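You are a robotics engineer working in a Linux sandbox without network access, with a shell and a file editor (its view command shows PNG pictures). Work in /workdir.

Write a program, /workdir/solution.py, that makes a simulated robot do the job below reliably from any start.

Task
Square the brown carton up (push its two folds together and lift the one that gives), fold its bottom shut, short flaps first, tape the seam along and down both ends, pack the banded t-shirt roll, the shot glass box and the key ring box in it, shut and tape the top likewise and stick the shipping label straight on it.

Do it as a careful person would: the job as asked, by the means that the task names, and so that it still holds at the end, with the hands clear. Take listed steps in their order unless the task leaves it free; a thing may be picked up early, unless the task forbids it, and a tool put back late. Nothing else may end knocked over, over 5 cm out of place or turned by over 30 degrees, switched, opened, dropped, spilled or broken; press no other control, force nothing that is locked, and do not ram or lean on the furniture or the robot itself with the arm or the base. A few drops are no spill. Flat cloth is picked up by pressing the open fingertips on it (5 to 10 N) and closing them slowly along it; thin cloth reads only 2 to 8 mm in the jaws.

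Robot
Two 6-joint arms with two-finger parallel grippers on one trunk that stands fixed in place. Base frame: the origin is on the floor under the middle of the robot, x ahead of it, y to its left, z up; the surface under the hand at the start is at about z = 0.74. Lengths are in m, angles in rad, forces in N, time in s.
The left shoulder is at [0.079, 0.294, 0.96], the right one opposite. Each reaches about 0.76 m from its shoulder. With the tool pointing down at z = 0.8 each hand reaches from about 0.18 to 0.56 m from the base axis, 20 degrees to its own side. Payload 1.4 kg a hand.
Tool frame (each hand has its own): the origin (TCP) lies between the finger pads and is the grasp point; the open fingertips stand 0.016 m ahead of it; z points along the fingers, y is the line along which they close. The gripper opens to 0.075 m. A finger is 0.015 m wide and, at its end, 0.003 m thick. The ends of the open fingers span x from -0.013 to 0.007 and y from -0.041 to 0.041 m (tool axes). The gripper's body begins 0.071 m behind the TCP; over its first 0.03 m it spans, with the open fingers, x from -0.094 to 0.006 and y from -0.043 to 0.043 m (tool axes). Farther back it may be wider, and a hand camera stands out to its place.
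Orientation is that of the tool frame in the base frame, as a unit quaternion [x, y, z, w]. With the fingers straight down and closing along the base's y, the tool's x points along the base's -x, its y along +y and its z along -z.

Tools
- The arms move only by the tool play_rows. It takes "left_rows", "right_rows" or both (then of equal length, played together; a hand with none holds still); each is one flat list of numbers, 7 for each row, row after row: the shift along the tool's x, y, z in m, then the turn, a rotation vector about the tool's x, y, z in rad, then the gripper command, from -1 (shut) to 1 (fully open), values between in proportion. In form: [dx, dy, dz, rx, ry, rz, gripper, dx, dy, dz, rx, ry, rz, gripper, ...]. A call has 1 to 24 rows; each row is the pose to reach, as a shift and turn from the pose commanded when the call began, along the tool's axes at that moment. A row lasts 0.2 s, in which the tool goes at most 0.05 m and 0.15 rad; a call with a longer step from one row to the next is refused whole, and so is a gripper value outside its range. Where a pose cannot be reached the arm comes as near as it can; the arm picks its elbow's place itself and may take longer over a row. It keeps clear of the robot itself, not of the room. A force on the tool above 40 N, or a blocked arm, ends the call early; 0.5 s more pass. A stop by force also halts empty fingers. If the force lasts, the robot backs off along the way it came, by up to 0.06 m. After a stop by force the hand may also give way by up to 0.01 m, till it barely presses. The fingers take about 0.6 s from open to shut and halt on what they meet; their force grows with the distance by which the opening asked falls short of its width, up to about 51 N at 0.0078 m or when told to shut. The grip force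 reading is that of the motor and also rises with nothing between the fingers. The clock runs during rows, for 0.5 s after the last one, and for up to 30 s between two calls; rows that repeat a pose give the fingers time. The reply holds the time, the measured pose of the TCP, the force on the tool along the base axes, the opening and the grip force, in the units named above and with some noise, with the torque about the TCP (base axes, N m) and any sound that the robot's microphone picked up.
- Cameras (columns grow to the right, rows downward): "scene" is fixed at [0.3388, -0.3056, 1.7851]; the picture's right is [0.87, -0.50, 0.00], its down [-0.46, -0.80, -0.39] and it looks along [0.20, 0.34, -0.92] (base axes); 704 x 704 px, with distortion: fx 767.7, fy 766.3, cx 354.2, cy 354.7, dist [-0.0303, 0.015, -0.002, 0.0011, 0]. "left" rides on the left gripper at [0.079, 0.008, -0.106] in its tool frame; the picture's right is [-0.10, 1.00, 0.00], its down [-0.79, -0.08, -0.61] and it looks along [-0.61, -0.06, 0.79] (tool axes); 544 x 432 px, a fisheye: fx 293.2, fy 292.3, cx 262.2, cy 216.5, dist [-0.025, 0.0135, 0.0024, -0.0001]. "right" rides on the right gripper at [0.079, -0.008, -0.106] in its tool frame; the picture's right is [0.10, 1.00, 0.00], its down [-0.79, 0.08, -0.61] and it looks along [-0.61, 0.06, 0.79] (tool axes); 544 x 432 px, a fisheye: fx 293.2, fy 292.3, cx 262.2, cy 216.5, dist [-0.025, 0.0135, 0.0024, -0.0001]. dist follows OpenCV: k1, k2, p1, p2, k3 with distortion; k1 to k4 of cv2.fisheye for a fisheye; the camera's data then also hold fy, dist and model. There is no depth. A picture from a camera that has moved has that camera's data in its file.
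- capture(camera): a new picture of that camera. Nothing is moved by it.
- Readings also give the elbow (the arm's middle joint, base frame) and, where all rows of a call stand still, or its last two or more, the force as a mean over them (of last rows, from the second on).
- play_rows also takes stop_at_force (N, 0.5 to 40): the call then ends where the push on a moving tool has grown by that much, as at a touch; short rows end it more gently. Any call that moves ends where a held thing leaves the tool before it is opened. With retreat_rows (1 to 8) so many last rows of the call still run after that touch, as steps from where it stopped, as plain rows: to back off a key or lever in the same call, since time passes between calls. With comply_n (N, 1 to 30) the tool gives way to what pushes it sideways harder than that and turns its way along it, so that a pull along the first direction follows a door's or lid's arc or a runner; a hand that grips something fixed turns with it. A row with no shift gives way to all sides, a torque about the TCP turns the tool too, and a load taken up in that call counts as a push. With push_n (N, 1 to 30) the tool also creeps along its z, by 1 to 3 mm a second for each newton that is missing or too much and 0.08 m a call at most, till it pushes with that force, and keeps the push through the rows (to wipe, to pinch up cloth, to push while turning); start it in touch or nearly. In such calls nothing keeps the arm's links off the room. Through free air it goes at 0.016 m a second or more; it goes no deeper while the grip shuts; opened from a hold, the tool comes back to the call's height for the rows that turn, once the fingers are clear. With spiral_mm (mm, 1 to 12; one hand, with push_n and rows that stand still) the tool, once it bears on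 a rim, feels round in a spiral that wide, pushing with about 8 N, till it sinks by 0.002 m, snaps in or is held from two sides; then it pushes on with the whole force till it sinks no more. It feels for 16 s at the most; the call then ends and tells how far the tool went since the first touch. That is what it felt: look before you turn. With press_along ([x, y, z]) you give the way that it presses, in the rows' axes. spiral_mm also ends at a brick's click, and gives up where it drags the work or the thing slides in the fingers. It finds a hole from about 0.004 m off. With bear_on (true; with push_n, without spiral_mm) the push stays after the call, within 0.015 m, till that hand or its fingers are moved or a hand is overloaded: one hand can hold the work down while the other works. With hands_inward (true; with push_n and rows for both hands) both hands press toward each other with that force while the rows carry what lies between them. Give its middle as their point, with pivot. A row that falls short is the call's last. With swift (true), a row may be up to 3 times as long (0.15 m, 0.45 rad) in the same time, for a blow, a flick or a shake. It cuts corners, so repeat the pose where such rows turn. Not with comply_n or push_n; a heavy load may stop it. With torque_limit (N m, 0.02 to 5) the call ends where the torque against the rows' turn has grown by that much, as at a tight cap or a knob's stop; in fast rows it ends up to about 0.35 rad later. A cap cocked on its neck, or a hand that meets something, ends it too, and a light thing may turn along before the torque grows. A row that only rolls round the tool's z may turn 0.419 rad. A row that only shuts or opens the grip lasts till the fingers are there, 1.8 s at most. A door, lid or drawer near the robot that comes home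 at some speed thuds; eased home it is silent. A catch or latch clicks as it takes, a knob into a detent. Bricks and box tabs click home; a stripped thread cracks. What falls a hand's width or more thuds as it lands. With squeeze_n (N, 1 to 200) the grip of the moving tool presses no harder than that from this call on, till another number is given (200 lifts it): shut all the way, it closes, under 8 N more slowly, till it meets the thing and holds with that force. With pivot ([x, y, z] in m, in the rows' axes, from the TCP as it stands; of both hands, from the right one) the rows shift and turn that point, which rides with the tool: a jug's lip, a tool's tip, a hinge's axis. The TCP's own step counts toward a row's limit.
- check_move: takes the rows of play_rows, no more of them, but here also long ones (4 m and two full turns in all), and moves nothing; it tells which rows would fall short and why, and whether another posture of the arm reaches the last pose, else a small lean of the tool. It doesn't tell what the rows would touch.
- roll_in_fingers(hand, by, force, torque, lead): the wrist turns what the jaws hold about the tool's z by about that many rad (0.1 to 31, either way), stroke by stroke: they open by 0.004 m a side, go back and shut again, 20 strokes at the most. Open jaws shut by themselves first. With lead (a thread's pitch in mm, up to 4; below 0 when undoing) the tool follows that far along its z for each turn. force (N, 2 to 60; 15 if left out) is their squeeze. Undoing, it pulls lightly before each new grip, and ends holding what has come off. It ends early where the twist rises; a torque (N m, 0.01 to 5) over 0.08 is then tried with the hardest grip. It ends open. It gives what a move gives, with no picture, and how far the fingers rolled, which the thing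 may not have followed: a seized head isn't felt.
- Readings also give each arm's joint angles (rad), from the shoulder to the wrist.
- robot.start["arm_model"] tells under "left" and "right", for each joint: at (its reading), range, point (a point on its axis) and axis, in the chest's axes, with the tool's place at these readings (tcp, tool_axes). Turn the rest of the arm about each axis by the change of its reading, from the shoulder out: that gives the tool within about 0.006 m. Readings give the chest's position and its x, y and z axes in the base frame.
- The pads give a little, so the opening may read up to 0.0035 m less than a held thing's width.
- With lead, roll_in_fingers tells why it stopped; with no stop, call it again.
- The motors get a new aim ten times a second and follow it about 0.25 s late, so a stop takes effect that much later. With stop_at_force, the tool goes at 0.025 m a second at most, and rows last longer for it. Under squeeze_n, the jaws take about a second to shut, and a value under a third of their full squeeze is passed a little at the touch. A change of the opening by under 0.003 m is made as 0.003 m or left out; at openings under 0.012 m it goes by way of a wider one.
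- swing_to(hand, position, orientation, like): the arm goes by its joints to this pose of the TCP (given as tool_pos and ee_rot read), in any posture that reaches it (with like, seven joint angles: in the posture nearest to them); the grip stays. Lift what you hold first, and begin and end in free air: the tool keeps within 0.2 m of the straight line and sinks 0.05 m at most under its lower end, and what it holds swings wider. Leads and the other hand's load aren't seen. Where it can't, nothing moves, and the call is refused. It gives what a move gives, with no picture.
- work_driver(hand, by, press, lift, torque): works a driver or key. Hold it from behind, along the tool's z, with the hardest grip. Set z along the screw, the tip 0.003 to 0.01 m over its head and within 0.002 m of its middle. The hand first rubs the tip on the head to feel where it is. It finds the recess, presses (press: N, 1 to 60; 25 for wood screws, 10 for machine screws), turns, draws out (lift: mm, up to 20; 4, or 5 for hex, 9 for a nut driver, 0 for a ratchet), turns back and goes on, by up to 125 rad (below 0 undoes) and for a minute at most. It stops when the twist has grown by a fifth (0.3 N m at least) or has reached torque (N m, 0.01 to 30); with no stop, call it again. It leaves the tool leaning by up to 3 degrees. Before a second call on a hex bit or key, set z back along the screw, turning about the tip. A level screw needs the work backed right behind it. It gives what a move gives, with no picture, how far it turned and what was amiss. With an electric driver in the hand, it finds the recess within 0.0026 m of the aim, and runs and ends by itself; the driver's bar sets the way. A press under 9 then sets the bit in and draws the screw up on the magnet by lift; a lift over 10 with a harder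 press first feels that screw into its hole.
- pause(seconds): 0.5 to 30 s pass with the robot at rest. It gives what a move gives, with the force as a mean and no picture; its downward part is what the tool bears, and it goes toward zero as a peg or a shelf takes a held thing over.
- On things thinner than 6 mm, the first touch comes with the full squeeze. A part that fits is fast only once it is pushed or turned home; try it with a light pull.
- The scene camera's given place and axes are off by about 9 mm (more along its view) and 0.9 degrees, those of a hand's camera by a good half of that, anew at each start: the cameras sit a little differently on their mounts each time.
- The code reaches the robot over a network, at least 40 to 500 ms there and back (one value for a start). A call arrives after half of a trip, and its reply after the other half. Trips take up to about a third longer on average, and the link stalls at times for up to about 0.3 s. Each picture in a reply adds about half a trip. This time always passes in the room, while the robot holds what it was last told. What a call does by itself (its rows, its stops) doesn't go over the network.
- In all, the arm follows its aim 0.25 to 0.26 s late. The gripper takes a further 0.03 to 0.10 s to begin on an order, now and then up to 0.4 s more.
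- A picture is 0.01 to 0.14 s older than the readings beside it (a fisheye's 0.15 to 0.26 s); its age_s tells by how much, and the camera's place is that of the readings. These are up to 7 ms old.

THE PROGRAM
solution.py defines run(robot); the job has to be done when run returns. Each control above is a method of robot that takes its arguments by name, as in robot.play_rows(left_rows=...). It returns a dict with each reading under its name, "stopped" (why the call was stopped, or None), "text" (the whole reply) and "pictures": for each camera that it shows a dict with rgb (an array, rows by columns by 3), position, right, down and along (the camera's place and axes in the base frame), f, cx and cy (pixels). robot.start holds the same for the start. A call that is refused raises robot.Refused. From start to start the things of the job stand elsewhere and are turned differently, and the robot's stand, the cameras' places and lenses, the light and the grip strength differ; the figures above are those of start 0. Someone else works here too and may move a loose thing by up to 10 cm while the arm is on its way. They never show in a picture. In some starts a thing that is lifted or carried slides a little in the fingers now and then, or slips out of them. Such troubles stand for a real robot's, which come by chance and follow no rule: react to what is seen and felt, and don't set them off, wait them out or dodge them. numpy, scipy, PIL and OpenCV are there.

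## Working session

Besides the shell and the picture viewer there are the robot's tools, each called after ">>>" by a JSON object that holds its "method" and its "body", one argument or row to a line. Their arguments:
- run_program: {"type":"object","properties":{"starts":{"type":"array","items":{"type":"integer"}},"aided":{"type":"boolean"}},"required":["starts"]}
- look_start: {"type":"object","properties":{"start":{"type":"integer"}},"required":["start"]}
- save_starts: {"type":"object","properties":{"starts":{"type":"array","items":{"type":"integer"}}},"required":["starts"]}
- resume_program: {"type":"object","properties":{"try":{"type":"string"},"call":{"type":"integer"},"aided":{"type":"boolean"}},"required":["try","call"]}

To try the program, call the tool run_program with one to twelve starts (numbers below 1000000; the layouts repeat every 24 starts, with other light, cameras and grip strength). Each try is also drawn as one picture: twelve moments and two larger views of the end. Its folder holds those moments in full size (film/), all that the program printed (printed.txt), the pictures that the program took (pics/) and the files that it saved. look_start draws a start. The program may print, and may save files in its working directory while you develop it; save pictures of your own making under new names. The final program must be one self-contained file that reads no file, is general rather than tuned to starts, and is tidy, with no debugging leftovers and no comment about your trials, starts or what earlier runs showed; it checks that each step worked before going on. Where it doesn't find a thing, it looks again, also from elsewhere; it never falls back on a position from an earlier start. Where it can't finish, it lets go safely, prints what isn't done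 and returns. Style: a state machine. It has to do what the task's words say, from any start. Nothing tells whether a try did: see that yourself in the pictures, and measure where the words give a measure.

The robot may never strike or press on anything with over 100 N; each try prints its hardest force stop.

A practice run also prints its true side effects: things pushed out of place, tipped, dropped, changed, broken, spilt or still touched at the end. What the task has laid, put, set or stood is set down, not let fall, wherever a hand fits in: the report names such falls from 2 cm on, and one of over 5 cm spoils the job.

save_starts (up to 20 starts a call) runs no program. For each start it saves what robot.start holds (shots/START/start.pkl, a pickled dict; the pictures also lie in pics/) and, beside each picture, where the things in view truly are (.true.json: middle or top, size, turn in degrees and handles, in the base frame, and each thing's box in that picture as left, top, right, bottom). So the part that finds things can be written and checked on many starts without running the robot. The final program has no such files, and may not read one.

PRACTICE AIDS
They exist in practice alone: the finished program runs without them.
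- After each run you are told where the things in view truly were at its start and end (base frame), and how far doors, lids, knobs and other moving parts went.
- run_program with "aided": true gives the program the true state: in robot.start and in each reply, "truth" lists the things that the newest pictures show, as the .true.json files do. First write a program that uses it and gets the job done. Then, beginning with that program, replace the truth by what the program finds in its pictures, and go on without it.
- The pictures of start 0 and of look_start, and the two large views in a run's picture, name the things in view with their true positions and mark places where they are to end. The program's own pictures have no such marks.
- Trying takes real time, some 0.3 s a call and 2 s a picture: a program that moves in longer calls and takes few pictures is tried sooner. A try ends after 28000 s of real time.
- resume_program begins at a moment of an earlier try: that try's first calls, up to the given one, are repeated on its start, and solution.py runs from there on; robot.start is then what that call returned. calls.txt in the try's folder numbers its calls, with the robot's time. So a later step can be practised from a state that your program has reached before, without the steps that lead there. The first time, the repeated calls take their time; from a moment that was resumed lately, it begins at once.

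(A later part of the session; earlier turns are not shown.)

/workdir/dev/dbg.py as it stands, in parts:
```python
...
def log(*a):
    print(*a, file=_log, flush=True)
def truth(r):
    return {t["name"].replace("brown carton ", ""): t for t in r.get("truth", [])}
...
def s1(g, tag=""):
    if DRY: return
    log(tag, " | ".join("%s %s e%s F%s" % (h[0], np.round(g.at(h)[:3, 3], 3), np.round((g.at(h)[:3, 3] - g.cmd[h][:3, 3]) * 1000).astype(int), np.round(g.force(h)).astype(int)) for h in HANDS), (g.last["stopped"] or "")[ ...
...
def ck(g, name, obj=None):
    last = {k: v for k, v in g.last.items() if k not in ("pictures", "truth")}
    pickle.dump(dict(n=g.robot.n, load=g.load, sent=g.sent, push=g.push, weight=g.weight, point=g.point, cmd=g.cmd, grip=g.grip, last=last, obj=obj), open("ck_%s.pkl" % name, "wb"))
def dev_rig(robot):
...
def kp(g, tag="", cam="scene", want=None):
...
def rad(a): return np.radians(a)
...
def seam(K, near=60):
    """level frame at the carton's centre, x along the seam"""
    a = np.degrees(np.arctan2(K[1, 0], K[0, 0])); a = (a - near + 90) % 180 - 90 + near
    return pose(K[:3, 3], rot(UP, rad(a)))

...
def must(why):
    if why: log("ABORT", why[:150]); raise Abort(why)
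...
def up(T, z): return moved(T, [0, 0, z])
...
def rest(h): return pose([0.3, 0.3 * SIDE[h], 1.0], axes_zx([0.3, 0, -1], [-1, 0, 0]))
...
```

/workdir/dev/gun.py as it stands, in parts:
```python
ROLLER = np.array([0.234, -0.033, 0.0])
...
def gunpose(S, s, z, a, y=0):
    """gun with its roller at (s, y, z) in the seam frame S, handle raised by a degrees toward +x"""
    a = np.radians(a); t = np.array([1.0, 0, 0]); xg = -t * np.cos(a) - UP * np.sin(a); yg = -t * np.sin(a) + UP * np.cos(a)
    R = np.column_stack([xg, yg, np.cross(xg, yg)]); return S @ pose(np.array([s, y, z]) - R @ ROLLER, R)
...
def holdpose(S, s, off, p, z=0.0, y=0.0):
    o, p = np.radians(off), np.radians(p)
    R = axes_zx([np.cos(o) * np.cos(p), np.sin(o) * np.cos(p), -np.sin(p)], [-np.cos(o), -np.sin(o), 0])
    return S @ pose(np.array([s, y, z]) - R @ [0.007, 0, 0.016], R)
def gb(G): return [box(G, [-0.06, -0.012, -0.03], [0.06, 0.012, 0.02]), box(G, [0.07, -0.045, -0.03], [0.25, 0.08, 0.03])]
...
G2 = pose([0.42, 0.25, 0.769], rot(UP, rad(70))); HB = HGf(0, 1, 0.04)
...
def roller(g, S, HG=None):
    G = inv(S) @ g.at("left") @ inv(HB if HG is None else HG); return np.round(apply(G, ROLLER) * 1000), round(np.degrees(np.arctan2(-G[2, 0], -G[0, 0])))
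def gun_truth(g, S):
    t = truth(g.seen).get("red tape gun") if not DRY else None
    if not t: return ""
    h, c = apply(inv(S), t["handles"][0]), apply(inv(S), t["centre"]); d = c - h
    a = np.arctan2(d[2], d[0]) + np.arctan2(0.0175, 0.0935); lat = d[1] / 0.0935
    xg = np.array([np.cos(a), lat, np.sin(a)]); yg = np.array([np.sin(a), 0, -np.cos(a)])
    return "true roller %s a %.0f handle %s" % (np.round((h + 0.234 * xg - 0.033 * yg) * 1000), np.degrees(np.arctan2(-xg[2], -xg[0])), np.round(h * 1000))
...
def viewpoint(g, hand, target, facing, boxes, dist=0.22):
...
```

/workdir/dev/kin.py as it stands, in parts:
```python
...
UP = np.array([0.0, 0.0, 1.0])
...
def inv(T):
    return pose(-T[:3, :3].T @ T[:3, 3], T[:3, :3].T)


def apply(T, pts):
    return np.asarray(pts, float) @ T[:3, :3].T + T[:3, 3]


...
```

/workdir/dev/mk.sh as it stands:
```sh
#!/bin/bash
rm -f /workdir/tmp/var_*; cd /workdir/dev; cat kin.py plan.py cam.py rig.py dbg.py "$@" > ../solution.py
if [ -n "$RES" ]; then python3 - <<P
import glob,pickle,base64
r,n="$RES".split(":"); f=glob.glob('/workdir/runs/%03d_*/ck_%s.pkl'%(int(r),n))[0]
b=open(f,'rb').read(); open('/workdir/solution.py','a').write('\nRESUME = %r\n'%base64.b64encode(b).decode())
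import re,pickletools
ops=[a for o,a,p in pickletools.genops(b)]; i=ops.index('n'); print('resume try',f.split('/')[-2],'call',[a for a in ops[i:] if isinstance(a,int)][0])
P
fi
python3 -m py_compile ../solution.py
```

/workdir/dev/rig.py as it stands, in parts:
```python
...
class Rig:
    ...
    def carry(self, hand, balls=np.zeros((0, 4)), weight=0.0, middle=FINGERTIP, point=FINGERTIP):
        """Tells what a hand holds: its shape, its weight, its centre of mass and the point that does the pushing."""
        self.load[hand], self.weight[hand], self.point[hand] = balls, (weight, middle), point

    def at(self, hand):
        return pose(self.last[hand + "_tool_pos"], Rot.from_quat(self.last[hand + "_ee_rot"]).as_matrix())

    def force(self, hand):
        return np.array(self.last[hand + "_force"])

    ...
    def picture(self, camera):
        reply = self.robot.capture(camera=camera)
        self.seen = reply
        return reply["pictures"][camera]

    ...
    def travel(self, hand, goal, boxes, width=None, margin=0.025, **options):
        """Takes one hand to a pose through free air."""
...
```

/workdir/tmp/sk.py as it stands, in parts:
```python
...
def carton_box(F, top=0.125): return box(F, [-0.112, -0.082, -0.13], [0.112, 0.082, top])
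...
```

```bash
cd /workdir && for e in e9 e11 e14 e18 e28 e36 e37 e38 e39 e40; do echo "#### $e"; cat dev/$e.py; done; cat dev/cam.py dev/off.py dev/crop.py
```

```text
#### e9
def flat_pose(g, tag=""):
    """frame on the table: origin under the front/right crease's middle, x toward the top end, y toward the left fold"""
    t = tr(g, tag)["inside"]; a = np.radians(t["yaw"] + 90); R = rot(UP, a)
    return pose(np.array([t["top"][0], t["top"][1], 0.74]) + R @ [0.044, -0.105, 0], R)
def finger(p, R, gap):
    y = np.sign(-R[2, 1]) * gap / 2
    return pose(np.array(p) - R @ [0, y, 0.016], R)
def park(g, hand, t, spot, yaw):
    best = None
    for flip in (0, np.pi):
        for lean in (0, 0.3, -0.3, 0.6, -0.6):
            H = pose([0, 0, -0.002], rot(UP, flip) @ rot([0, 1, 0], lean) @ axes_zx([0, 0, -1], [-1, 0, 0]))
            A = pose([*t["centre"][:2], max(t["centre"][2], 0.763)], rot(UP, np.radians(t["yaw"]))) @ H
            for f2 in (0, np.pi):
                B = pose([*spot, A[2, 3] + 0.002], rot(UP, yaw + f2)) @ H
                r = min(0.4, *(solve(hand, moved(T, [0, 0, dz]))[1] for T in (A, B, blend(A, B, 0.5)) for dz in (0, 0.08))) - 0.2 * abs(lean) - 0.02 * gap(A, B)[1]
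                if best is None or r > best[0]: best = (r, A, B)
    r, A, B = best; up = [0, 0, 0.08]
    g.go(**{hand: [moved(A, [0, 0, 0.14]), moved(A, up), A]}, jaws={hand: 0.075})
    g.go(jaws={hand: 0}, hold=5, squeeze_n=15); log("held", g.opening(hand))
    g.go(**{hand: [moved(A, up), moved(B, up), B]}); g.go(jaws={hand: 0.075}, hold=3, squeeze_n=200); g.go(**{hand: moved(B, [0, 0, 0.14])})
def prepare(g):
    T = truth(g.last)
    park(g, "right", T["key ring box"], [0.25, -0.42], 0); park(g, "right", T["shot glass box"], [0.25, -0.34], 0); park(g, "left", T["banded t-shirt roll"], [0.27, 0.385], 0)
    C = flat_pose(g); D = pose([0.41, 0.01, 0.74])
    RL = axes_zx([0.1, -0.2, -1], [-1, 0, 0]); RR = axes_zx([0.1, 0.3, -1], [-1, 0, 0])
    def hands(C, h): return dict(left=C @ tip([0, 0.16, h], RL), right=C @ tip([0, -0.08, h], RR))
    g.go(**hands(C, 0.1), jaws={"left": 0, "right": 0}); g.go(**hands(C, 0.025)); g.go(**hands(C, 0.0), step=0.008); s1(g, "press")
    g.go(**hands(D, 0.0), step=0.01); s1(g, "drag")
    g.go(left=moved(g.at("left"), [0, 0, 0.004]), right=moved(g.at("right"), [0, 0, 0.004])); g.go(**hands(D, 0.08))
    C = flat_pose(g); log(C[:3, 3]); ck(g, "std", C)
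    return C
def run(robot):
    g = dev_rig(robot)
    C = g.obj if RESUME else prepare(g)
    W = 0.05
    RL = axes_zx([0.42, 0, -1], [0, 1, 0]); RR = axes_zx([0.0, 1.4, -1], [-1, 0, 0])
    L = C @ tip([-0.125 - 0.015, 0.125, 0.0], RL); R = C @ finger([-0.01, -0.15 - 0.02, 0.002], RR, W)
    g.go(left=[moved(L, [0, 0, 0.06]), moved(L, [0, 0, 0.02])], right=[moved(R, [0, 0, 0.08]), moved(R, [0, 0, 0.02])], jaws={"right": W})
    g.go(left=moved(L, [0, 0, -0.010]), right=R, step=0.01); s1(g, "table")
    L[2, 3] = g.at("left")[2, 3] + 0.006
    g.go(left=moved(L, [0, 0, 0.004])); s1(g, "hover"); g.go(left=moved(L, [0.023, 0, 0]), step=0.005); s1(g, "slid")
    g.go(left=moved(L, [0.023, 0, -0.03]), step=0.005); s1(g, "pin")
    C = flat_pose(g)
    def arc(a, r, z=0.0):
        a = np.radians(a)
        return C @ finger([-0.01, -r * np.cos(a) - 0.002 * np.sin(a), 0.001 + z + r * np.sin(a)], RR, W)
    g.go(right=arc(0, 0.138), step=0.005); s1(g, "under"); ck(g, "a", C)
    g.go(right=[arc(a, 0.138 - 0.0004 * a) for a in range(2, 21, 2)]); s1(g); tr(g, "20")
    g.go(right=[arc(a, 0.13) for a in range(22, 66, 3)]); s1(g); tr(g, "65")
    g.go(right=[arc(a, 0.13) for a in range(60, 19, -5)]); s1(g); C = flat_pose(g, "20"); ck(g, "b", C)
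    RF = axes_zx([0, -0.55, -1], [0, -1, 0.])
    F = C @ tip([0, 0.21 + 0.025, 0.01], RF)
    g.go(left=[moved(g.at("left"), [-0.01, 0, 0.03]), moved(g.at("left"), [-0.04, 0.04, 0.08])]); log("fold", solve("left", F)[:2])
    C = flat_pose(g, "free")
    F = C @ tip([0, 0.21 + 0.025, 0.01], axes_zx([0, -0.5, -1], [-1, 0, 0.]))
    g.go(left=[moved(F, [-0.1, 0.03, 0.1]), moved(F, [0, 0.02, 0.06]), moved(F, [0, 0, -0.008])]); g.go(left=moved(F, [0, -0.022, -0.008]), step=0.01); s1(g, "stop"); ck(g, "c", C)
    g.go(right=[arc(a, 0.125) for a in range(25, 116, 5)]); s1(g); tr(g, "115"); ck(g, "d", C)
    g.go(left=[moved(F, [0, 0.04, 0.02]), moved(F, [-0.1, 0.12, 0.12])]); tr(g, "left off")
    g.go(right=[arc(a, 0.125, -0.01) for a in range(120, 161, 5)]); s1(g); tr(g, "160")
    g.go(right=[arc(a, 0.13) for a in range(155, 59, -5)]); s1(g); tr(g, "back")
#### e11
def finger(p, R, gap):
    y = np.sign(-R[2, 1]) * gap / 2
    return pose(np.array(p) - R @ [0, y, 0.016], R)
def clamp(F, p, out, gam=33):
    """both hands at the short walls of frame F (y to the left wall), pitch p"""
    p, gam = np.radians(p), np.radians(gam); d = np.array([np.cos(p), 0, -np.sin(p)]); r = {}
    for h in HANDS:
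        n = np.array([0, -SIDE[h], 0]); R = axes_zx(n * np.cos(gam) + d * np.sin(gam), d)
        r[h] = F @ pose(-n * (0.1085 + out) - R @ [0.007, 0, 0.016], R)
    return r
def both(seq): return {h: [s[h] for s in seq] for h in HANDS}
def level(K):
    return pose(K[:3, 3], rot(UP, np.arctan2(K[1, 0], K[0, 0]) - np.pi / 2))
def run(robot):
    g = dev_rig(robot); C = g.obj
    W = 0.05; RR = axes_zx([0.0, 1.4, -1], [-1, 0, 0])
    def arc(a, r, z=0.0):
        a = np.radians(a)
        return C @ finger([0.0, -r * np.cos(a) - 0.002 * np.sin(a), 0.001 + z + r * np.sin(a)], RR, W)
    g.go(right=[arc(a, 0.128) for a in range(25, 144, 4)], hold=5); s1(g); tr(g, "135")
    g.go(right=[arc(a, 0.132) for a in range(135, 44, -5)]); tr(g, "   back")
    g.go(left=[moved(g.at("left"), [-0.01, 0, 0.02]), moved(g.at("left"), [-0.04, 0.1, 0.1])]); K = kp(g, "free"); ck(g, "sq", K)
    F = level(K); p0 = 28
    pre = clamp(moved(F, [0, 0, 0.05]), p0, 0.08)
    g.go(left=moved(g.at("left"), [0.03, 0.1, 0.03]), jaws={"left": 0.075, "right": 0.075})
    g.go(**both([pre, clamp(F, p0, 0.03)])); g.go(**clamp(F, p0, -0.02), step=0.01); s1(g, "clamped"); kp(g)
    E = pose([0.35, 0.03, 0.865]); seq = []
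    for t in np.linspace(0, 1, 9):
        M = blend(F, E, t); M[2, 3] = max(M[2, 3] + 0.012, 0.905 - 0.06 * max(0, 1 - 4 * t) ** 2 - 0.02 * max(0, 4 * t - 3) ** 2); seq.append(clamp(M, p0 + 90 * t, -0.02))
    g.go(**both(seq[:5]), turn=0.08); s1(g, "mid"); kp(g); g.go(**both(seq[5:]), turn=0.08); s1(g, "end"); kp(g)
    g.go(**clamp(moved(E, [0, 0, -0.005]), p0 + 90, -0.02), step=0.01); s1(g, "down"); kp(g)
    g.go(**clamp(E, p0 + 90, 0.03), step=0.012); K = kp(g, "stands"); ck(g, "up", K)
#### e14
def clamp(F, p, out, gam=29):
    """both hands at the short walls of frame F (y to the left wall), pitch p"""
    p, gam = np.radians(p), np.radians(gam); d = np.array([np.cos(p), 0, -np.sin(p)]); r = {}
    for h in HANDS:
        n = np.array([0, -SIDE[h], 0]); R = axes_zx(n * np.cos(gam) + d * np.sin(gam), d)
        r[h] = F @ pose(-n * (0.1085 + out) - R @ [-0.013, 0, 0.016], R)
    return r
def both(seq): return {h: [s[h] for s in seq] for h in HANDS}
def level(K):
    return pose(K[:3, 3], rot(UP, np.arctan2(K[1, 0], K[0, 0]) - np.pi / 2))
def flip(g, F, E, p0=32, P=-0.03, top=0.91):
    g.go(**clamp(F, p0, 0.025)); s1(g, "pre")
    g.go(**clamp(moved(F, [-0.008, 0, 0]), p0, P), step=0.01); s1(g, "clamped"); kp(g)
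    seq = []
    for t in np.linspace(0, 1, 9):
        M = blend(F, E, t); M[2, 3] = max(M[2, 3] + 0.03, top - 0.05 * max(0, 1 - 4 * t) ** 2 - 0.02 * max(0, 4 * t - 3) ** 2); seq.append(clamp(M, p0 + 90 * t, P))
    g.go(**both(seq[:5]), turn=0.08); s1(g, "mid"); kp(g); g.go(**both(seq[5:]), turn=0.08); s1(g, "end"); kp(g)
    g.go(**clamp(moved(E, [0, 0, -0.003]), p0 + 90, P), step=0.01); s1(g, "down"); kp(g)
    g.go(**clamp(E, p0 + 90, 0.03), step=0.012); return kp(g, "stands")
def run(robot):
    g = dev_rig(robot); K = g.obj
    F = level(K); D = pose([0.48, 0.02, 0.818])
    g.go(left=moved(g.at("left"), [0.03, 0.1, 0.03]), jaws={"left": 0.075, "right": 0.075})
    g.go(**both([clamp(moved(F, [0, 0, 0.06]), 45, 0.05, 42), clamp(F, 35, 0.025, 40)])); s1(g, "pre")
    g.go(**clamp(F, 35, -0.015, 40), step=0.01); g.go(**clamp(D, 35, -0.015, 36), step=0.02); g.go(**clamp(D, 35, 0.025, 36), step=0.02)
    K = kp(g, "centred"); ck(g, "mid", K)
    K = flip(g, level(K), pose([0.32, 0.02, 0.865])); ck(g, "up", K)
#### e18
def level(K):
    return pose(K[:3, 3], rot(UP, np.arctan2(K[1, 0], K[0, 0]) - np.pi / 2))
def both(seq): return {h: [s[h] for s in seq] for h in HANDS}
GRIP = pose([-0.044, 0.0, 0], rot(UP, np.radians(-35)) @ axes_zx([1, 0, 0], [0, 1, 0]))
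def hold(H, p): return H @ pose([0, 0, 0], rot([0, 1, 0], np.radians(p))) @ GRIP
def stand(g, K, E):
    H = level(K) @ pose([-0.051, 0, 0.0767])
    g.go(left=[hold(moved(H, [-0.07, 0.03, 0.05]), 40), hold(moved(H, [-0.06, 0, 0]), 17)], jaws={"left": 0.075}); s1(g, "pre")
    g.go(left=hold(H, 17), step=0.015)
    g.go(jaws={"left": 0}, hold=4); log(g.opening("left")); kp(g, "shut")
    T = E @ pose([0.0767, 0, 0.051])
    g.go(left=hold(moved(H, [0, 0, 0.07]), 20)); kp(g, "lift")
    g.go(left=[hold(moved(blend(H, T, 0.6), [-0.03, 0, 0.09]), 60), hold(moved(T, [0, 0, 0.035]), 96)], turn=0.09); s1(g, "hang"); kp(g)
    g.go(left=hold(moved(T, [0, 0, 0.002]), 96), step=0.012); s1(g, "down"); kp(g)
    g.go(jaws={"left": 0.04}, hold=3); g.go(left=moved(g.cmd["left"], [-0.0, 0.03, 0.065])); return kp(g, "stands")
def push(F, half, hz, a, r, lean=25):
    """fingertips on both flaps of a pair (hinges at y=+-half) folded by a degrees"""
    a = np.radians(a); o = {}
    for h in HANDS:
        s = SIDE[h]; R = axes_zx([0, -s * np.sin(np.radians(lean)), -np.cos(np.radians(lean))], [0, s, 0])
        o[h] = F @ tip([0, s * (half - r * np.sin(a) + 0.01 * np.cos(a)), hz + r * np.cos(a) + 0.004 * np.sin(a)], R)
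    return o
def run(robot):
    g = dev_rig(robot); K = kp(g)
    g.go(**{h: [moved(g.cmd[h], [-0.02, 0, 0]), moved(g.cmd[h], [-0.02, SIDE[h] * 0.08, 0.05])] for h in HANDS})
    g.go(right=pose([0.3, -0.3, 0.95], axes_zx([0, 0, -1], [-1, 0, 0])), left=hold(pose([0.35, 0.2, 0.97]), 50)); K = kp(g)
    K = stand(g, K, pose([0.35, 0.03, 0.865])); ck(g, "up", K)
    F = level(K); P = lambda a, r=0.055: push(F, 0.107, 0.047, a, r, 35)
    pre = {h: moved(T, [0, SIDE[h] * 0.02, 0.06]) for h, T in P(-10).items()}
    g.go(**both([pre, P(-25)]), jaws={"left": 0, "right": 0}); s1(g, "pre")
    for a0, a1 in ((-20, 45), (50, 90), (95, 135)):
        g.go(**both([P(a) for a in range(a0, a1 + 1, 5)])); s1(g, a1); kp(g)
    g.go(**both([P(a) for a in range(130, 39, -10)])); kp(g, "off"); ck(g, "short", K)
#### e28
def gb(G): return [box(G, [-0.06, -0.012, -0.03], [0.06, 0.012, 0.02]), box(G, [0.07, -0.045, -0.03], [0.25, 0.08, 0.03])]
ROLL = [box(pose([0.27, 0.389, 0.76]), [-0.075, -0.03, -0.02], [0.075, 0.03, 0.02])]
G2 = pose([0.42, 0.25, 0.769], rot(UP, rad(70))); HB = HGf(0, 1, 0.04)
def shut_long(g, F, A, s0=0.045, off=50, p=52):
    def spot(h, a, s, r=0.058):
        e = SIDE[h]; a = rad(a)
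        return np.array([s, e * (0.0767 - r * np.sin(a) + 0.01 * np.cos(a)), 0.051 + r * np.cos(a) + 0.004 * np.sin(a)])
    RL = axes_zx([0.4, -0.9, -1], [0, 1, 0]); across = heading(off + 90)
    def Q(a, w=0.0):
        pr = spot("right", a, s0 + 0.025) + across * w / 2
        return dict(left=F @ tip(spot("left", a, -0.03), RL), right=holdpose(F, pr[0], off, p, pr[2], pr[1]))
    for h in HANDS: must(g.travel(h, moved(Q(A[1] - 15)[h], F[:3, 1] * SIDE[h] * 0.01), shape(F, A), 0.0, 0.015))
    for a0, a1 in ((40, 70), (75, 95), (100, 115)):
        must(g.go(**both([Q(a) for a in range(a0, a1 + 1, 5)]))); s1(g, a1); K = kp(g)
    ws = np.linspace(0, 0.065, 8)[1:]
    g.rows({"right": [Q(115, w)["right"] for w in ws]}, {"right": ws / 0.0375 - 1}); s1(g, "spread"); kp(g); g.picture("right"); g.picture("left")
    g.go(right=up(Q(115, 0.065)["right"], -0.012)); g.go(left=[Q(a)["left"] for a in range(100, 39, -10)]); s1(g, "left off")
    return seam(kp(g, "held"), 25)
def run(robot):
    g = dev_rig(robot); F = g.obj; A = [95, 45, 95, 45]; B = shape(F, A)
    G = pose([0.637, 0.318, 0.769], rot(UP, rad(6)))
    HA = HGf(40, -1, 0.03)
    must(g.travel("left", G @ HA @ pose([0, 0, -0.06]), B + gb(G) + ROLL, 0.06)); must(g.go(left=G @ HA, step=0.02)); s1(g, "at gun"); g.picture("left"); g.go(jaws={"left": 0}, hold=5); log(g.opening("left"))
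    must(g.go(left=up(G @ HA, 0.06), step=0.02)); st(g, "up"); kp(g)
    must(g.go(left=[up(G2 @ HA, 0.06), up(G2 @ HA, 0.005)], step=0.02, turn=0.08)); st(g, "gun down"); g.go(jaws={"left": 0.06}, hold=3); g.go(left=up(G2 @ HA, 0.07))
    must(g.travel("left", rest("left"), B + gb(G2) + ROLL)); kp(g); ck(g, "gun", F)
    F = shut_long(g, F, A); S = up(F, 0.053); ck(g, "held", F)
    must(g.travel("left", up(G2 @ HB, 0.06), [carton_box(F, 0.06)] + gb(G2) + ROLL, 0.06)); kp(g)
    must(g.go(left=G2 @ HB, step=0.02)); g.go(jaws={"left": 0}, hold=5); log(g.opening("left")); s1(g, "held"); g.picture("left")
    g.load["left"] = gunload(HB); must(g.go(left=up(G2 @ HB, 0.08), step=0.02)); st(g, "lifted"); g.picture("left"); kp(g)
    must(g.travel("left", gunpose(S, -0.16, -0.04, 90) @ HB, [carton_box(F, 0.055)] + ROLL, None, 0.02)); st(g, "pre"); g.picture("left"); g.picture("right"); kp(g); ck(g, "pre", F)
#### e36
def run(robot):
    try: go(robot)
    except Abort: pass
def closed_box(F, top=0.125, bottom=0.055): return box(F, [-0.109, -0.079, -bottom], [0.109, 0.079, top])
ROLL_WAY = np.array([(0.40, -0.03, 0.94, 20, 0, 10), (0.38, -0.03, 0.99, 16, 45, 3), (0.37, -0.01, 1.02, 12, 90, 3), (0.39, 0.02, 0.98, 4, 135, -14), (0.37, 0.04, 0.91, 5, 180, -20), (0.36, 0.04, 0.835, 5, 180, -33)])
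def roll_over(g, F, things, N=12):
    def hands(k, out=0.0):
        x, y, z, psi, t, gam = k; A = pose([x, y, z], rot(UP, rad(psi)))
        L = rot([0, 1, 0], rad(t - 7)) @ axes_zy([0, -np.cos(rad(gam)), -np.sin(rad(gam))], [1, 0, 0])
        R = axes_zx([0.23, 0.82, -0.52], [-1, 0, 0])
        return {h: A @ pose(np.array([0, SIDE[h] * (0.0785 + out), 0]) - M @ [-0.003, 0, 0.016], M) for h, M in (("left", L), ("right", R))}
    k0 = np.array([*F[:2, 3], 0.824, np.degrees(np.arctan2(F[1, 0], F[0, 0])), 0, 30])
    K = np.vstack([k0, ROLL_WAY]); B = things + [closed_box(F, 0.055, 0.13)]
    for h in HANDS: must(g.travel(h, hands(k0, 0.03)[h], B, 0.06 if h == "left" else 0.0, 0.02))
    kp(g, "pre")
    def press(k): return {h: -SIDE[h] * heading(k[3] + 90) * N + UP * 0.6 for h in HANDS}
    must(g.go(**hands(k0), step=0.01)); must(g.go(push=press(k0), hold=2)); s1(g, "clamped"); kp(g)
    for a, b in zip(K, K[1:]):
        ks = [a + t * (b - a) for t in np.linspace(0, 1, 5)[1:]]
        must(g.go(**both([hands(k) for k in ks]), push=both([press(k) for k in ks]), step=0.015, turn=0.1)); s1(g, "roll"); kp(g)
    must(g.go(push=dict(left=[0, 0, 0], right=[0, 0, 0]))); must(g.go(**hands(K[-1], 0.03), step=0.015))
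    return seam(kp(g, "upright", want=pose([0.36, 0.04, 0.795], rot(UP, rad(5)))), 5)
def go(robot):
    g = dev_rig(robot); F = g.obj
    F = roll_over(g, F, gb(G2) + ROLL); ck(g, "upright", F)
#### e37
def run(robot):
    try: go(robot)
    except Abort: pass
def pack(g, F, hand, name, G, high, side, lean, floor, things):
    s = SIDE[hand]; U = pose([*F[:2, 3], 0.748], F[:3, :3])
    def R(b, l): return rot([1, 0, 0], -s * rad(l)) @ rot([0, 1, 0], rad(b)) @ axes_zx([0, 0, -1], [-1, 0, 0])
    A = G @ pose([-0.008, 0, high], R(10, 0)); B = shape(F, [0] * 4)
    must(g.travel(hand, up(A, 0.06), B + things, 0.075)); must(g.go(**{hand: A}, step=0.02)); g.go(jaws={hand: 0}, hold=5, squeeze_n=15); w = g.opening(hand); log(name, w)
    g.carry(hand, np.array([[x, 0, 0.005, 0.03] for x in (-0.05, 0, 0.05)]), 1.0); must(g.go(**{hand: up(A, 0.07)}, step=0.02)); st(g, "lifted")
    z = floor + high + 0.004
    way = [U @ pose([x, -s * y * side, max(h, z)], R(b, l)) for x, y, h, b, l in ((0, 0, 0.225, -10, 15), (-0.02, 0.5, 0.13, 5, lean), (-0.025, 0.7, 0.09, 10, lean), (-0.005, 0.85, 0.06, 10, lean), (-0.01, 1, 0, 10, lean))]
    must(g.travel(hand, way[0], B + things, None, 0.015)); must(g.go(**{hand: way[1:4]}, step=0.015)); s1(g, "in"); kp(g)
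    must(g.go(**{hand: way[4]}, step=0.01)); s1(g, "down"); g.carry(hand); g.go(jaws={hand: w + 0.012}, hold=4, squeeze_n=200); kp(g); g.picture(hand)
    must(g.go(**{hand: way[3::-1]}, step=0.02)); must(g.travel(hand, rest(hand), B)); F = seam(kp(g, "packed"), 5); log(truth(g.seen).get(name) if not DRY else ""); return F
def go(robot):
    g = dev_rig(robot); F = g.obj; things = gb(G2)
    for h in HANDS: must(g.go(**{h: moved(g.cmd[h], [0, 0.02 * SIDE[h], 0.05])})); must(g.travel(h, rest(h), shape(F, [0] * 4) + things))
    F = seam(kp(g), 5)
    F = pack(g, F, "left", "banded t-shirt roll", pose([0.27, 0.389, 0.74]), 0.026, 0.036, 20, 0.002, things)
    F = pack(g, F, "right", "shot glass box", pose([0.253, -0.342, 0.74]), 0.034, 0.034, 10, 0.0, things)
    F = pack(g, F, "right", "key ring box", pose([0.248, -0.418, 0.74]), 0.024, 0.034, 6, 0.045, things); ck(g, "packed", F)
#### e38
def run(robot):
    try: go(robot)
    except Abort: pass
def sweep(g, F, A, top=105):
    def P(a, r=0.058):
        o = {}; tilt = 22 - 0.07 * a; a = rad(a)
        for h in HANDS:
            e = SIDE[h]; R = rot([1, 0, 0], -rad(10 if e > 0 else 5)) @ axes_zx([-e * np.sin(rad(tilt)), 0, -np.cos(rad(tilt))], [0, 1, 0])
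            o[h] = F @ tip([e * (0.1067 - r * np.sin(a) + 0.005 * np.cos(a)), 0.025, 0.047 + r * np.cos(a) + 0.002 * np.sin(a)], R)
        return o
    for h in HANDS: must(g.travel(h, P(5)[h], shape(F, A), 0.0, 0.012))
    for a0, a1 in ((10, 60), (65, top)):
        must(g.go(**both([P(a) for a in range(a0, a1 + 1, 5)]), hold=1)); s1(g, "sweep"); kp(g, "   ")
    g.go(**both([P(a) for a in range(top - 10, 34, -10)])); A[0] = A[2] = 57
    return seam(kp(g, "swept"), 90)
def skid(F, z, y=-0.028, e=43):
    R = axes_zx([-np.cos(rad(e)), 0, -np.sin(rad(e))], UP); return F @ pose(np.array([-0.058, y, 0.047 + z]) - R @ [-0.013, 0, 0.016], R)
def go(robot):
    g = dev_rig(robot); F = g.obj; A = [0, 0, 0, 0]; F = seam(F, 10)
    F = crease(g, "left", F, 0, A, 50, pose([0.38, 0.02, 0.795], rot(UP, rad(65))))
    F = crease(g, "left", F, 2, A, 50); ck(g, "creased", F)
    F = sweep(g, F, A); ck(g, "swept", F)
    must(g.travel("right", rest("right"), shape(F, A), None, 0.012))
    must(g.travel("left", skid(F, 0.06), shape(F, A), 0.0, 0.012)); kp(g)
    for z in (0.02, 0.0, -0.01):
        must(g.go(left=skid(F, z), step=0.008)); s1(g, z); kp(g)
    g.picture("right"); ck(g, "skid", F); A[0] = A[2] = 95; H = hinge(F, 1); top = 55
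    p = choose("right", lambda *p: [up(pinch(H, 0, *p, 0.015), 0.035), pinch(H, 0, *p), pinch(H, top / 2, *p), pinch(H, top, *p)],
               itertools.product([0.085], range(-75, -59, 5), (1, -1)), shape(F, A, 1), 0.004, first=1, other=g.other_arm("right"))
    must(g.travel("right", up(pinch(H, 0, *p, 0.015), 0.035), shape(F, A), 0.05, 0.012)); must(g.go(right=pinch(H, 0, *p), step=0.02)); g.go(jaws={"right": 0}, hold=4); log(g.opening("right"))
    must(g.go(right=[pinch(H, a, *p) for a in np.linspace(0, top, 9)[1:]], hold=2)); s1(g, "bent"); kp(g)
    must(g.go(left=skid(F, 0.09) @ pose([0, 0, -0.04]), step=0.02)); kp(g, "skid off")
    g.go(right=[pinch(H, a, *p) for a in np.linspace(top, 0.5 * top, 4)[1:]]); g.go(jaws={"right": 0.04}, hold=2); g.go(right=pinch(H, 0.5 * top, *p, 0.04) @ pose([0.015, 0, 0])); F = seam(kp(g, "free"), 62); ck(g, "latched", F)
#### e39
def run(robot):
    try: go(robot)
    except Abort: pass
def go(robot):
    g = dev_rig(robot); F = g.obj; A = [53, 0, 53, 0]
    F = latch(g, F, A); ck(g, "latched", F); need(g, "left top flap", 82)
    F = crease(g, "right", F, 3, A, 50, pose([0.41, 0.0, 0.795], rot(UP, rad(22)))); ck(g, "turned", F)
    must(g.travel("right", rest("right"), shape(F, A), None, 0.015))
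    F = shut_long(g, F, A, 0.04, 55, 47); S = up(F, 0.053); ck(g, "held", F); need(g, "front top flap", 75); need(g, "back top flap", 75)
    must(g.travel("left", up(G2 @ HB, 0.06), [carton_box(F, 0.06)] + gb(G2), 0.06)); kp(g)
    must(g.go(left=G2 @ HB, step=0.02)); g.go(jaws={"left": 0}, hold=5); log(g.opening("left")); s1(g, "held")
    carry_gun(g, HB); must(g.go(left=up(G2 @ HB, 0.08), step=0.02))
    must(g.travel("left", gunpose(S, -0.03, 0.045, 85, 0.11) @ HB, [carton_box(F, 0.055)], None, 0.02)); kp(g); must(g.go(left=[gunpose(S, -0.145, 0.035, 94, 0.01) @ HB, gunpose(S, -0.15, -0.04, 94) @ HB], step=0.02)); log(roller(g, S)); kp(g); log(gun_truth(g, S)); ck(g, "pre", F)
#### e40
def run(robot):
    try: go(robot)
    except Abort: pass
def go(robot):
    g = dev_rig(robot); stroke(g, g.obj, 0.003)
import cv2


class Cam:
    """A picture with its camera's place and lens."""

    def __init__(self, pic):
        self.rgb = np.ascontiguousarray(pic["rgb"]).astype(np.uint8) if "rgb" in pic else None
        U, _, Vt = np.linalg.svd(np.column_stack([pic["right"], pic["down"], pic["along"]]).astype(float))
        self.T = pose(pic["position"], U @ Vt)
        self.f = np.array([pic["f"], pic.get("fy", pic["f"])], float)
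        self.c = np.array([pic["cx"], pic["cy"]], float)
        self.k = np.array(list(pic.get("dist", [])) + [0.0] * 5, float)[:5]
        self.fisheye = pic.get("model") == "fisheye"

    def project(self, pts):
        p = (np.asarray(pts, float) - self.T[:3, 3]) @ self.T[:3, :3]
        k = self.k
        if self.fisheye:
            r = np.maximum(np.hypot(p[..., 0], p[..., 1]), 1e-9)
            t = np.arctan2(r, p[..., 2])
            t2 = t * t
            d = p[..., :2] * (t * (1 + t2 * (k[0] + t2 * (k[1] + t2 * (k[2] + t2 * k[3])))) / r)[..., None]
        else:
            depth = np.maximum(p[..., 2], 1e-3)
            x, y = np.clip(p[..., 0] / depth, -1.5, 1.5), np.clip(p[..., 1] / depth, -1.5, 1.5)
            r2 = x * x + y * y
            radial = 1 + r2 * (k[0] + r2 * (k[1] + r2 * k[4]))
            d = np.stack([x * radial + 2 * k[2] * x * y + k[3] * (r2 + 2 * x * x),
                          y * radial + k[2] * (r2 + 2 * y * y) + 2 * k[3] * x * y], -1)
        return d * self.f + self.c

    def rays(self, px):
        px = np.asarray(px, float)
        K = np.array([[self.f[0], 0, self.c[0]], [0, self.f[1], self.c[1]], [0, 0, 1]])
        flat = px.reshape(-1, 1, 2)
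        n = cv2.fisheye.undistortPoints(flat, K, self.k[:4]) if self.fisheye else cv2.undistortPoints(flat, K, self.k)
        d = np.column_stack([n.reshape(-1, 2), np.ones(len(flat))]) @ self.T[:3, :3].T
        return (d / np.linalg.norm(d, axis=1, keepdims=True)).reshape(px.shape[:-1] + (3,))

    def on_level(self, px, z):
        d = self.rays(px)
        return self.T[:3, 3] + d * ((z - self.T[2, 3]) / d[..., 2])[..., None]

    def sample(self, pts, image=None):
        uv = self.project(pts).astype(np.float32)
        return cv2.remap(self.rgb if image is None else image, uv[..., 0], uv[..., 1], cv2.INTER_LINEAR)
import sys,json,pickle,os
for _f in ('kin','plan','cam'): exec(open(f'/workdir/dev/{_f}.py').read())
np.set_printoptions(precision=4, suppress=True, linewidth=200)
def loadcam(p):
    p=p.replace('.png',''); d=json.load(open(p+'.json')); d['rgb']=cv2.imread(p+'.png')[...,::-1]; return Cam(d)
def save(n,im,g=1): cv2.imwrite(f'/workdir/tmp/{n}.png',(255*(im[...,::-1]/255.)**g).astype(np.uint8))
def ortho(c,x0,x1,y0,y1,z,res):
    X,Y=np.meshgrid(np.arange(x1,x0,-res),np.arange(y1,y0,-res),indexing='ij')
    return c.sample(np.stack([X,Y,np.full_like(X,z)],-1))
#!/usr/bin/env python3
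# crop.py x y z halfsize_m cols px files... : crops round a world point -> tmp/a.png
import sys
exec(open('/workdir/dev/off.py').read())
a=sys.argv[1:]; P=np.array(a[:3],float); hs=float(a[3]); cols=int(a[4]); px=int(a[5]); ims=[]
for f in a[6:]:
    c=loadcam(f)
    if c.fisheye: im=cv2.resize(c.rgb[::-1,::-1],(px,int(px*432/544)),interpolation=cv2.INTER_AREA); im=cv2.copyMakeBorder(im,0,px-im.shape[0],0,0,0)
    else:
        u=c.project(P); w=hs*c.f[0]/np.linalg.norm(P-c.T[:3,3]); s=px/(2*w)
        im=cv2.warpAffine(c.rgb,np.array([[s,0,-s*(u[0]-w)],[0,s,-s*(u[1]-w)]]),(px,px),flags=cv2.INTER_CUBIC)
    im=np.ascontiguousarray(im); cv2.putText(im,os.path.basename(f)[:-4],(5,14),0,0.45,(0,255,0),1); ims.append(im)
while len(ims)%cols: ims.append(np.zeros_like(ims[0]))
save('a',np.vstack([np.hstack(ims[k:k+cols]) for k in range(0,len(ims),cols)]),float(os.environ.get('GAMMA',0.75)))
```

```bash
cd /workdir && cat runs/062*/log.txt | cut -c1-220 | head -80; ls runs | tail -5; cat shots/14/pics/000_scene.true.json | python3 -c "
import json,sys
d=json.load(sys.stdin)
for t in (d if isinstance(d,list) else d.get('things',d)): print(t)"
```

```text
!!REACH left 0.02 [ 1.1669  0.2882  2.8009 -1.5184  1.5746 -0.1396] [ 0.2266 -0.0726  0.928 ]
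table roller (array([-129.,    4., -103.]), 99) [0.2 0.5 3.4]
 #366 t=717 backT=89 backwall=90 frontT=90 leftB=90 leftT=90 leftwall=90 rightB=90 rightT=90 rightwall=90 | c [0.41  0.008 0.792] x [-0.92 -0.39  0.  ] z [-0.  0.  1.]
      true roller [-134.  -21.  -90.] a 100 handle [-209.    0.  134.]
   >> heard: rip
touch roller (array([-108.,    7.,  -76.]), 95) [-5.6 -0.7 -2.9]
 #369 t=722 backT=89 backwall=90 frontT=90 leftB=90 leftT=90 leftwall=90 rightB=90 rightT=90 rightwall=90 | c [0.409 0.008 0.792] x [-0.92 -0.39 -0.  ] z [ 0. -0.  1.]
      true roller [-120.  -11.  -66.] a 96 handle [-177.    2.  163.]
   >> heard: rip, snap, rip
wall roller (array([-106.,   -1.,  -21.]), 95) [-4.4 -2.  -7.9]
   >> heard: snap, rip
edge roller (array([-70.,   7.,   1.]), 97) [-2.4  1.  -2.6]
top roller (array([-56.,   5.,   0.]), 98) [-0.7 -1.4  1.7]
 #373 t=730 backT=90 backwall=90 frontT=90 leftB=90 leftT=90 leftwall=90 rightB=90 rightT=90 rightwall=90 | c [0.409 0.008 0.792] x [-0.92 -0.39 -0.  ] z [ 0. -0.  1.]
      true roller [-64. -16.  14.] a 99 handle [-135.    1.  239.]
aside
50 roller (array([59.,  2.,  9.]), 50) [ 2.7 -1.   0.8]
 #379 t=744 backT=90 backwall=90 frontT=53 leftB=90 leftT=90 leftwall=90 rightB=90 rightT=90 rightwall=90 | c [0.409 0.008 0.792] x [-0.92 -0.39 -0.  ] z [ 0. -0.  1.]
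      true roller [ 49. -16.  12.] a 53 handle [163.  -1. 219.]
hold l [0.555 0.072 1.024] e[-1  2  3] F[-2  0  2] | r [ 0.355 -0.042  0.86 ] e[ -7 -16  -3] F[ 1 -2 19] 
45 roller (array([92.,  5., 10.]), 41) [-10.4   1.    0.7]
dropped 0.230 roller (array([132.,   8., -13.]), 44) [-5.9  0.6 -4.2]
 #388 t=756 backT=90 backwall=90 frontT=53 leftB=90 leftT=90 leftwall=90 rightB=90 rightT=90 rightwall=90 | c [0.408 0.009 0.792] x [-0.93 -0.37  0.  ] z [-0.  0.  1.]
      true roller [123.  -7. -14.] a 47 handle [259.  -0. 179.]
   >> heard: rip
round roller (array([125.,   5., -15.]), 42) [ 1.8  1.  -3.6]
back up roller (array([125.,   5.,  -9.]), 42) [10.8  1.3 -5.4]
   >> heard: rip, snap, rip
down roller (array([125.,   3., -68.]), 42) [ 2.1  1.7 -2.2]
 #392 t=764 backT=90 backwall=90 frontT=52 leftB=90 leftT=90 leftwall=90 rightB=90 rightT=90 rightwall=90 | c [0.408 0.009 0.792] x [-0.93 -0.37  0.  ] z [-0.  0.  1.]
      true roller [121. -14. -68.] a 46 handle [260.   0. 123.]
   >> heard: snap
off roller (array([174.,   7.,  53.]), 59) [-10.9   0.7  -7.1]
 #394 t=768 backT=90 backwall=90 frontT=52 leftB=90 leftT=90 leftwall=90 rightB=90 rightT=90 rightwall=90 | c [0.408 0.01  0.792] x [-0.93 -0.37 -0.  ] z [ 0. -0.  1.]
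      true roller [169.  -9.  54.] a 62 handle [248.   1. 277.]
 #399 t=780 frontT=52 leftB=90 leftT=87 rightB=90 rightT=87 rightwall=90 | c [0.41  0.013 0.792] x [-0.93 -0.38  0.  ] z [-0.  0.  1.]
      true roller [333. 419.  38.] a -172 handle [107. 218. -29.]
 #405 t=788 backT=47 frontT=52 leftT=87 rightB=90 rightT=87 rightwall=90 | c [0.411 0.013 0.792] x [-0.93 -0.38 -0.  ] z [-0. -0.  1.]
{'name': 'red tape gun', 'centre': [0.44, 0.346, 0.769], 'size': [0.307, 0.125, 0.058], 'yaw': 70.0, 'tilt': 0, 'foot_top_z': [0.74, 0.798], 'handles': [[0.425, 0.252, 0.769]]}
058_start14
059_start14
060_start14
061_start14
062_start14
{'name': 'banded t-shirt roll', 'centre': [0.453, 0.375, 0.76], 'size': [0.15, 0.054, 0.04], 'yaw': 15.0, 'tilt': 0, 'foot_top_z': [0.74, 0.78], 'box': [250, 179, 298, 232]}
{'name': 'brown carton inside', 'top': [0.418, 0.173, 0.818], 'size': [0.198, 0.138], 'yaw': -88.0}
{'name': 'shot glass box', 'centre': [0.525, -0.192, 0.762], 'size': [0.088, 0.045, 0.045], 'yaw': -73.0, 'tilt': 0, 'foot_top_z': [0.74, 0.785], 'box': [435, 438, 500, 500]}
{'name': 'key ring box', 'centre': [0.381, -0.274, 0.753], 'size': [0.09, 0.05, 0.026], 'yaw': 40.0, 'tilt': 0, 'foot_top_z': [0.74, 0.766], 'box': [391, 530, 441, 600]}
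{'name': 'shipping label', 'centre': [0.641, -0.197, 0.815], 'size': [0.076, 0.114, 0.0], 'yaw': -86.0, 'tilt': 0, 'foot_top_z': [0.814, 0.816], 'box': [493, 388, 582, 470]}
{'name': 'brown carton left bottom flap', 'centre': [0.377, 0.202, 0.748], 'handles': [[0.348, 0.177, 0.749]], 'moves': 'turns', 'axis': [0.04, -1.0, 0.03], 'pivot': [0.415, 0.203, 0.748], 'now': 0.0, 'shut_open': [90.0, 0.0], 'box': [228, 273, 308, 360]}
{'name': 'brown carton front bottom flap', 'centre': [0.374, 0.172, 0.742], 'handles': [[0.343, 0.205, 0.742]], 'moves': 'turns', 'axis': [-0.04, 1.0, 0.0], 'pivot': [0.412, 0.173, 0.742], 'now': 0.0, 'shut_open': [90.0, 0.0], 'box': [226, 295, 306, 393]}
{'name': 'brown carton left wall', 'centre': [0.462, 0.205, 0.748], 'moves': 'turns', 'axis': [-1.0, -0.04, 0.0], 'pivot': [0.465, 0.13, 0.749], 'now': 2.0, 'shut_open': [90.0, 0.0], 'box': [264, 246, 355, 338]}
{'name': 'silicone wrap', 'centre': [0.472, -0.398, 0.772], 'size': [0.052, 0.051, 0.064], 'yaw': -90.0, 'tilt': 0, 'foot_top_z': [0.74, 0.804], 'box': [493, 588, 538, 628]}
{'name': 'silicone wrap', 'centre': [0.472, -0.315, 0.772], 'size': [0.052, 0.051, 0.064], 'yaw': -90.0, 'tilt': 0, 'foot_top_z': [0.74, 0.804], 'box': [463, 538, 506, 576]}
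{'name': 'brown carton back bottom flap', 'centre': [0.38, 0.022, 0.751], 'handles': [[0.351, -0.013, 0.751]], 'moves': 'turns', 'axis': [0.04, -1.0, 0.0], 'pivot': [0.418, 0.023, 0.751], 'now': 0.0, 'shut_open': [90.0, 0.0], 'box': [269, 342, 373, 467]}
{'name': 'brown carton left top flap', 'centre': [0.547, 0.208, 0.748], 'handles': [[0.576, 0.209, 0.748]], 'moves': 'turns', 'axis': [-0.04, 1.0, -0.03], 'pivot': [0.509, 0.207, 0.748], 'now': 0.0, 'shut_open': [90.0, 0.0], 'box': [311, 228, 391, 309]}
{'name': 'brown carton front top flap', 'centre': [0.552, 0.178, 0.742], 'handles': [[0.581, 0.179, 0.742]], 'moves': 'turns', 'axis': [0.04, -1.0, 0.0], 'pivot': [0.514, 0.177, 0.742], 'now': 0.0, 'shut_open': [90.0, 0.0], 'box': [348, 227, 394, 311]}
{'name': 'brown carton right bottom flap', 'centre': [0.385, -0.008, 0.744], 'handles': [[0.354, 0.015, 0.744]], 'moves': 'turns', 'axis': [-0.04, 1.0, -0.03], 'pivot': [0.423, -0.007, 0.744], 'now': -0.0, 'shut_open': [90.0, 0.0]}
{'name': 'brown carton back wall', 'centre': [0.468, 0.025, 0.751], 'moves': 'turns', 'axis': [-1.0, -0.04, 0.0], 'pivot': [0.472, -0.08, 0.749], 'now': 178.0, 'shut_open': [90.0, 0.0], 'box': [306, 310, 427, 444]}
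{'name': 'silicone wrap', 'centre': [0.555, -0.398, 0.772], 'size': [0.052, 0.051, 0.064], 'yaw': -90.0, 'tilt': 0, 'foot_top_z': [0.74, 0.804], 'box': [537, 558, 586, 597]}
```

```bash
cd /workdir && cat > dev/e41.py <<'E'
def run(robot):
    try: go(robot)
    except Abort: pass
def go(robot):
    g = dev_rig(robot); F = g.obj; dy = 0.018; z0 = -0.042
    S = up(F, 0.053); X = S[:3, 0]
    P = lambda s, z, a: gunpose(S, s, z, a, dy) @ HB
    def now(): return apply(inv(S) @ g.at("left") @ inv(HB), ROLLER)
    def rep(t): log(t, "roller", roller(g, S), g.force("left"))
    def look(t=""): kp(g, t); log("     ", gun_truth(g, S))
    dz = -0.012
    must(g.go(left=[P(-0.145, dz + z0, 94), P(-0.13, dz + z0, 94)], step=0.015)); look()
    must(g.go(left=P(-0.108, dz + z0, 94), push=dict(left=X * 4), step=0.005, hold=2)); rep("touch"); sw = now()[0]; look()
    must(g.go(left=P(sw, dz - 0.015, 94), push=dict(left=X * 5 + UP * 1.5), step=0.006)); rep("wall"); sw = now()[0]; look()
    e = [(sw + 0.0125 * (1 - np.cos(t)), dz + 0.0125 * np.sin(t), np.cos(t) * X - np.sin(t) * UP) for t in rad([0, 22, 45, 68, 90])]
    must(g.go(left=[P(s, z, 94) for s, z, n in e] + [P(sw + 0.03, dz + 0.0125, 96)], push=dict(left=[n * 4 + np.cross(n, S[:3, 1]) * 1.5 for s, z, n in e] + [-UP * 5.5]), step=0.005)); rep("edge"); look()
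    zt = now()[2]; must(g.go(left=P(sw + 0.055, zt, 98), step=0.008)); rep("top"); look()
    must(g.go(push=dict(right=[0, 0, 0]))); must(g.go(right=up(g.cmd["right"], 0.03), step=0.02)); must(g.travel("right", holdpose(S, -0.07, 55, 45, 0.03, -0.10), [carton_box(F, 0.055)], 0.07, 0.012)); log("aside"); look()
    must(g.go(left=[P(0.0, zt, 90), P(0.06, zt + 0.006, 50)], step=0.01, turn=0.06)); rep("50"); look()
    H = holdpose(S, -0.055, 45, 55, 0.0, -0.01)
    must(g.travel("right", up(H, 0.025), [carton_box(F, 0.055)], 0.07, 0.012)); must(g.go(right=H, push=dict(right=-14 * UP), step=0.01)); s1(g, "hold")
    must(g.go(left=P(sw + 0.205, zt + 0.008, 42), step=0.01, turn=0.06)); rep("45"); zt = now()[2]
    for s in sw + np.arange(0.21, 0.28, 0.005):
        must(g.go(left=P(s, zt, 42)))
        if now()[2] < zt - 0.005: break
    se = now()[0]; rep("dropped %.3f" % (s - sw)); look()
    must(g.go(left=P(se, zt - 0.025, 42), push=dict(left=-X * 5), step=0.005)); rep("round"); se = now()[0]
    must(g.go(left=P(se, zt - 0.012, 42), step=0.005)); rep("back up")
    must(g.go(left=[P(se, zt - 0.03, 42), P(se, zt - 0.052, 42)], push=dict(left=-X * 5 - UP * 1.5), step=0.006)); rep("down"); look(); z = now()[2]
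    must(g.go(left=[P(se + 0.01, z, 45), P(se + 0.05, z + 0.01, 55), P(se + 0.05, 0.06, 60)], push=dict(left=[0, 0, 0]), step=0.012)); rep("off"); look()
    must(g.go(push=dict(right=[0, 0, 0]))); must(g.go(right=up(g.cmd["right"], 0.04), step=0.02))
    must(g.travel("left", up(G2 @ HB, 0.05), [carton_box(F, 0.055)], None, 0.02)); must(g.travel("right", rest("right"), [carton_box(F, 0.055)], 0.075)); look(); g.picture("right")
    must(g.go(left=up(G2 @ HB, 0.002), step=0.015)); g.carry("left"); g.go(left=G2 @ HB); g.go(jaws={"left": 0.075}, hold=3); g.go(left=up(G2 @ HB, 0.07)); F = seam(kp(g), 25); log(truth(g.seen).get("red tape gun")); ck(g, "taped", F)
    must(g.travel("left", viewpoint(g, "left", apply(F, [0.11, 0, 0.03]), X + 0.5 * UP, [carton_box(F, 0.055)] + gb(G2)), [carton_box(F, 0.055)] + gb(G2))); g.picture("left")
E
RES=61:pre dev/mk.sh gun.py flaps.py steps.py e41.py && dev/dry | grep '!!'
```

```text
resume try 061_start14 call 363
```

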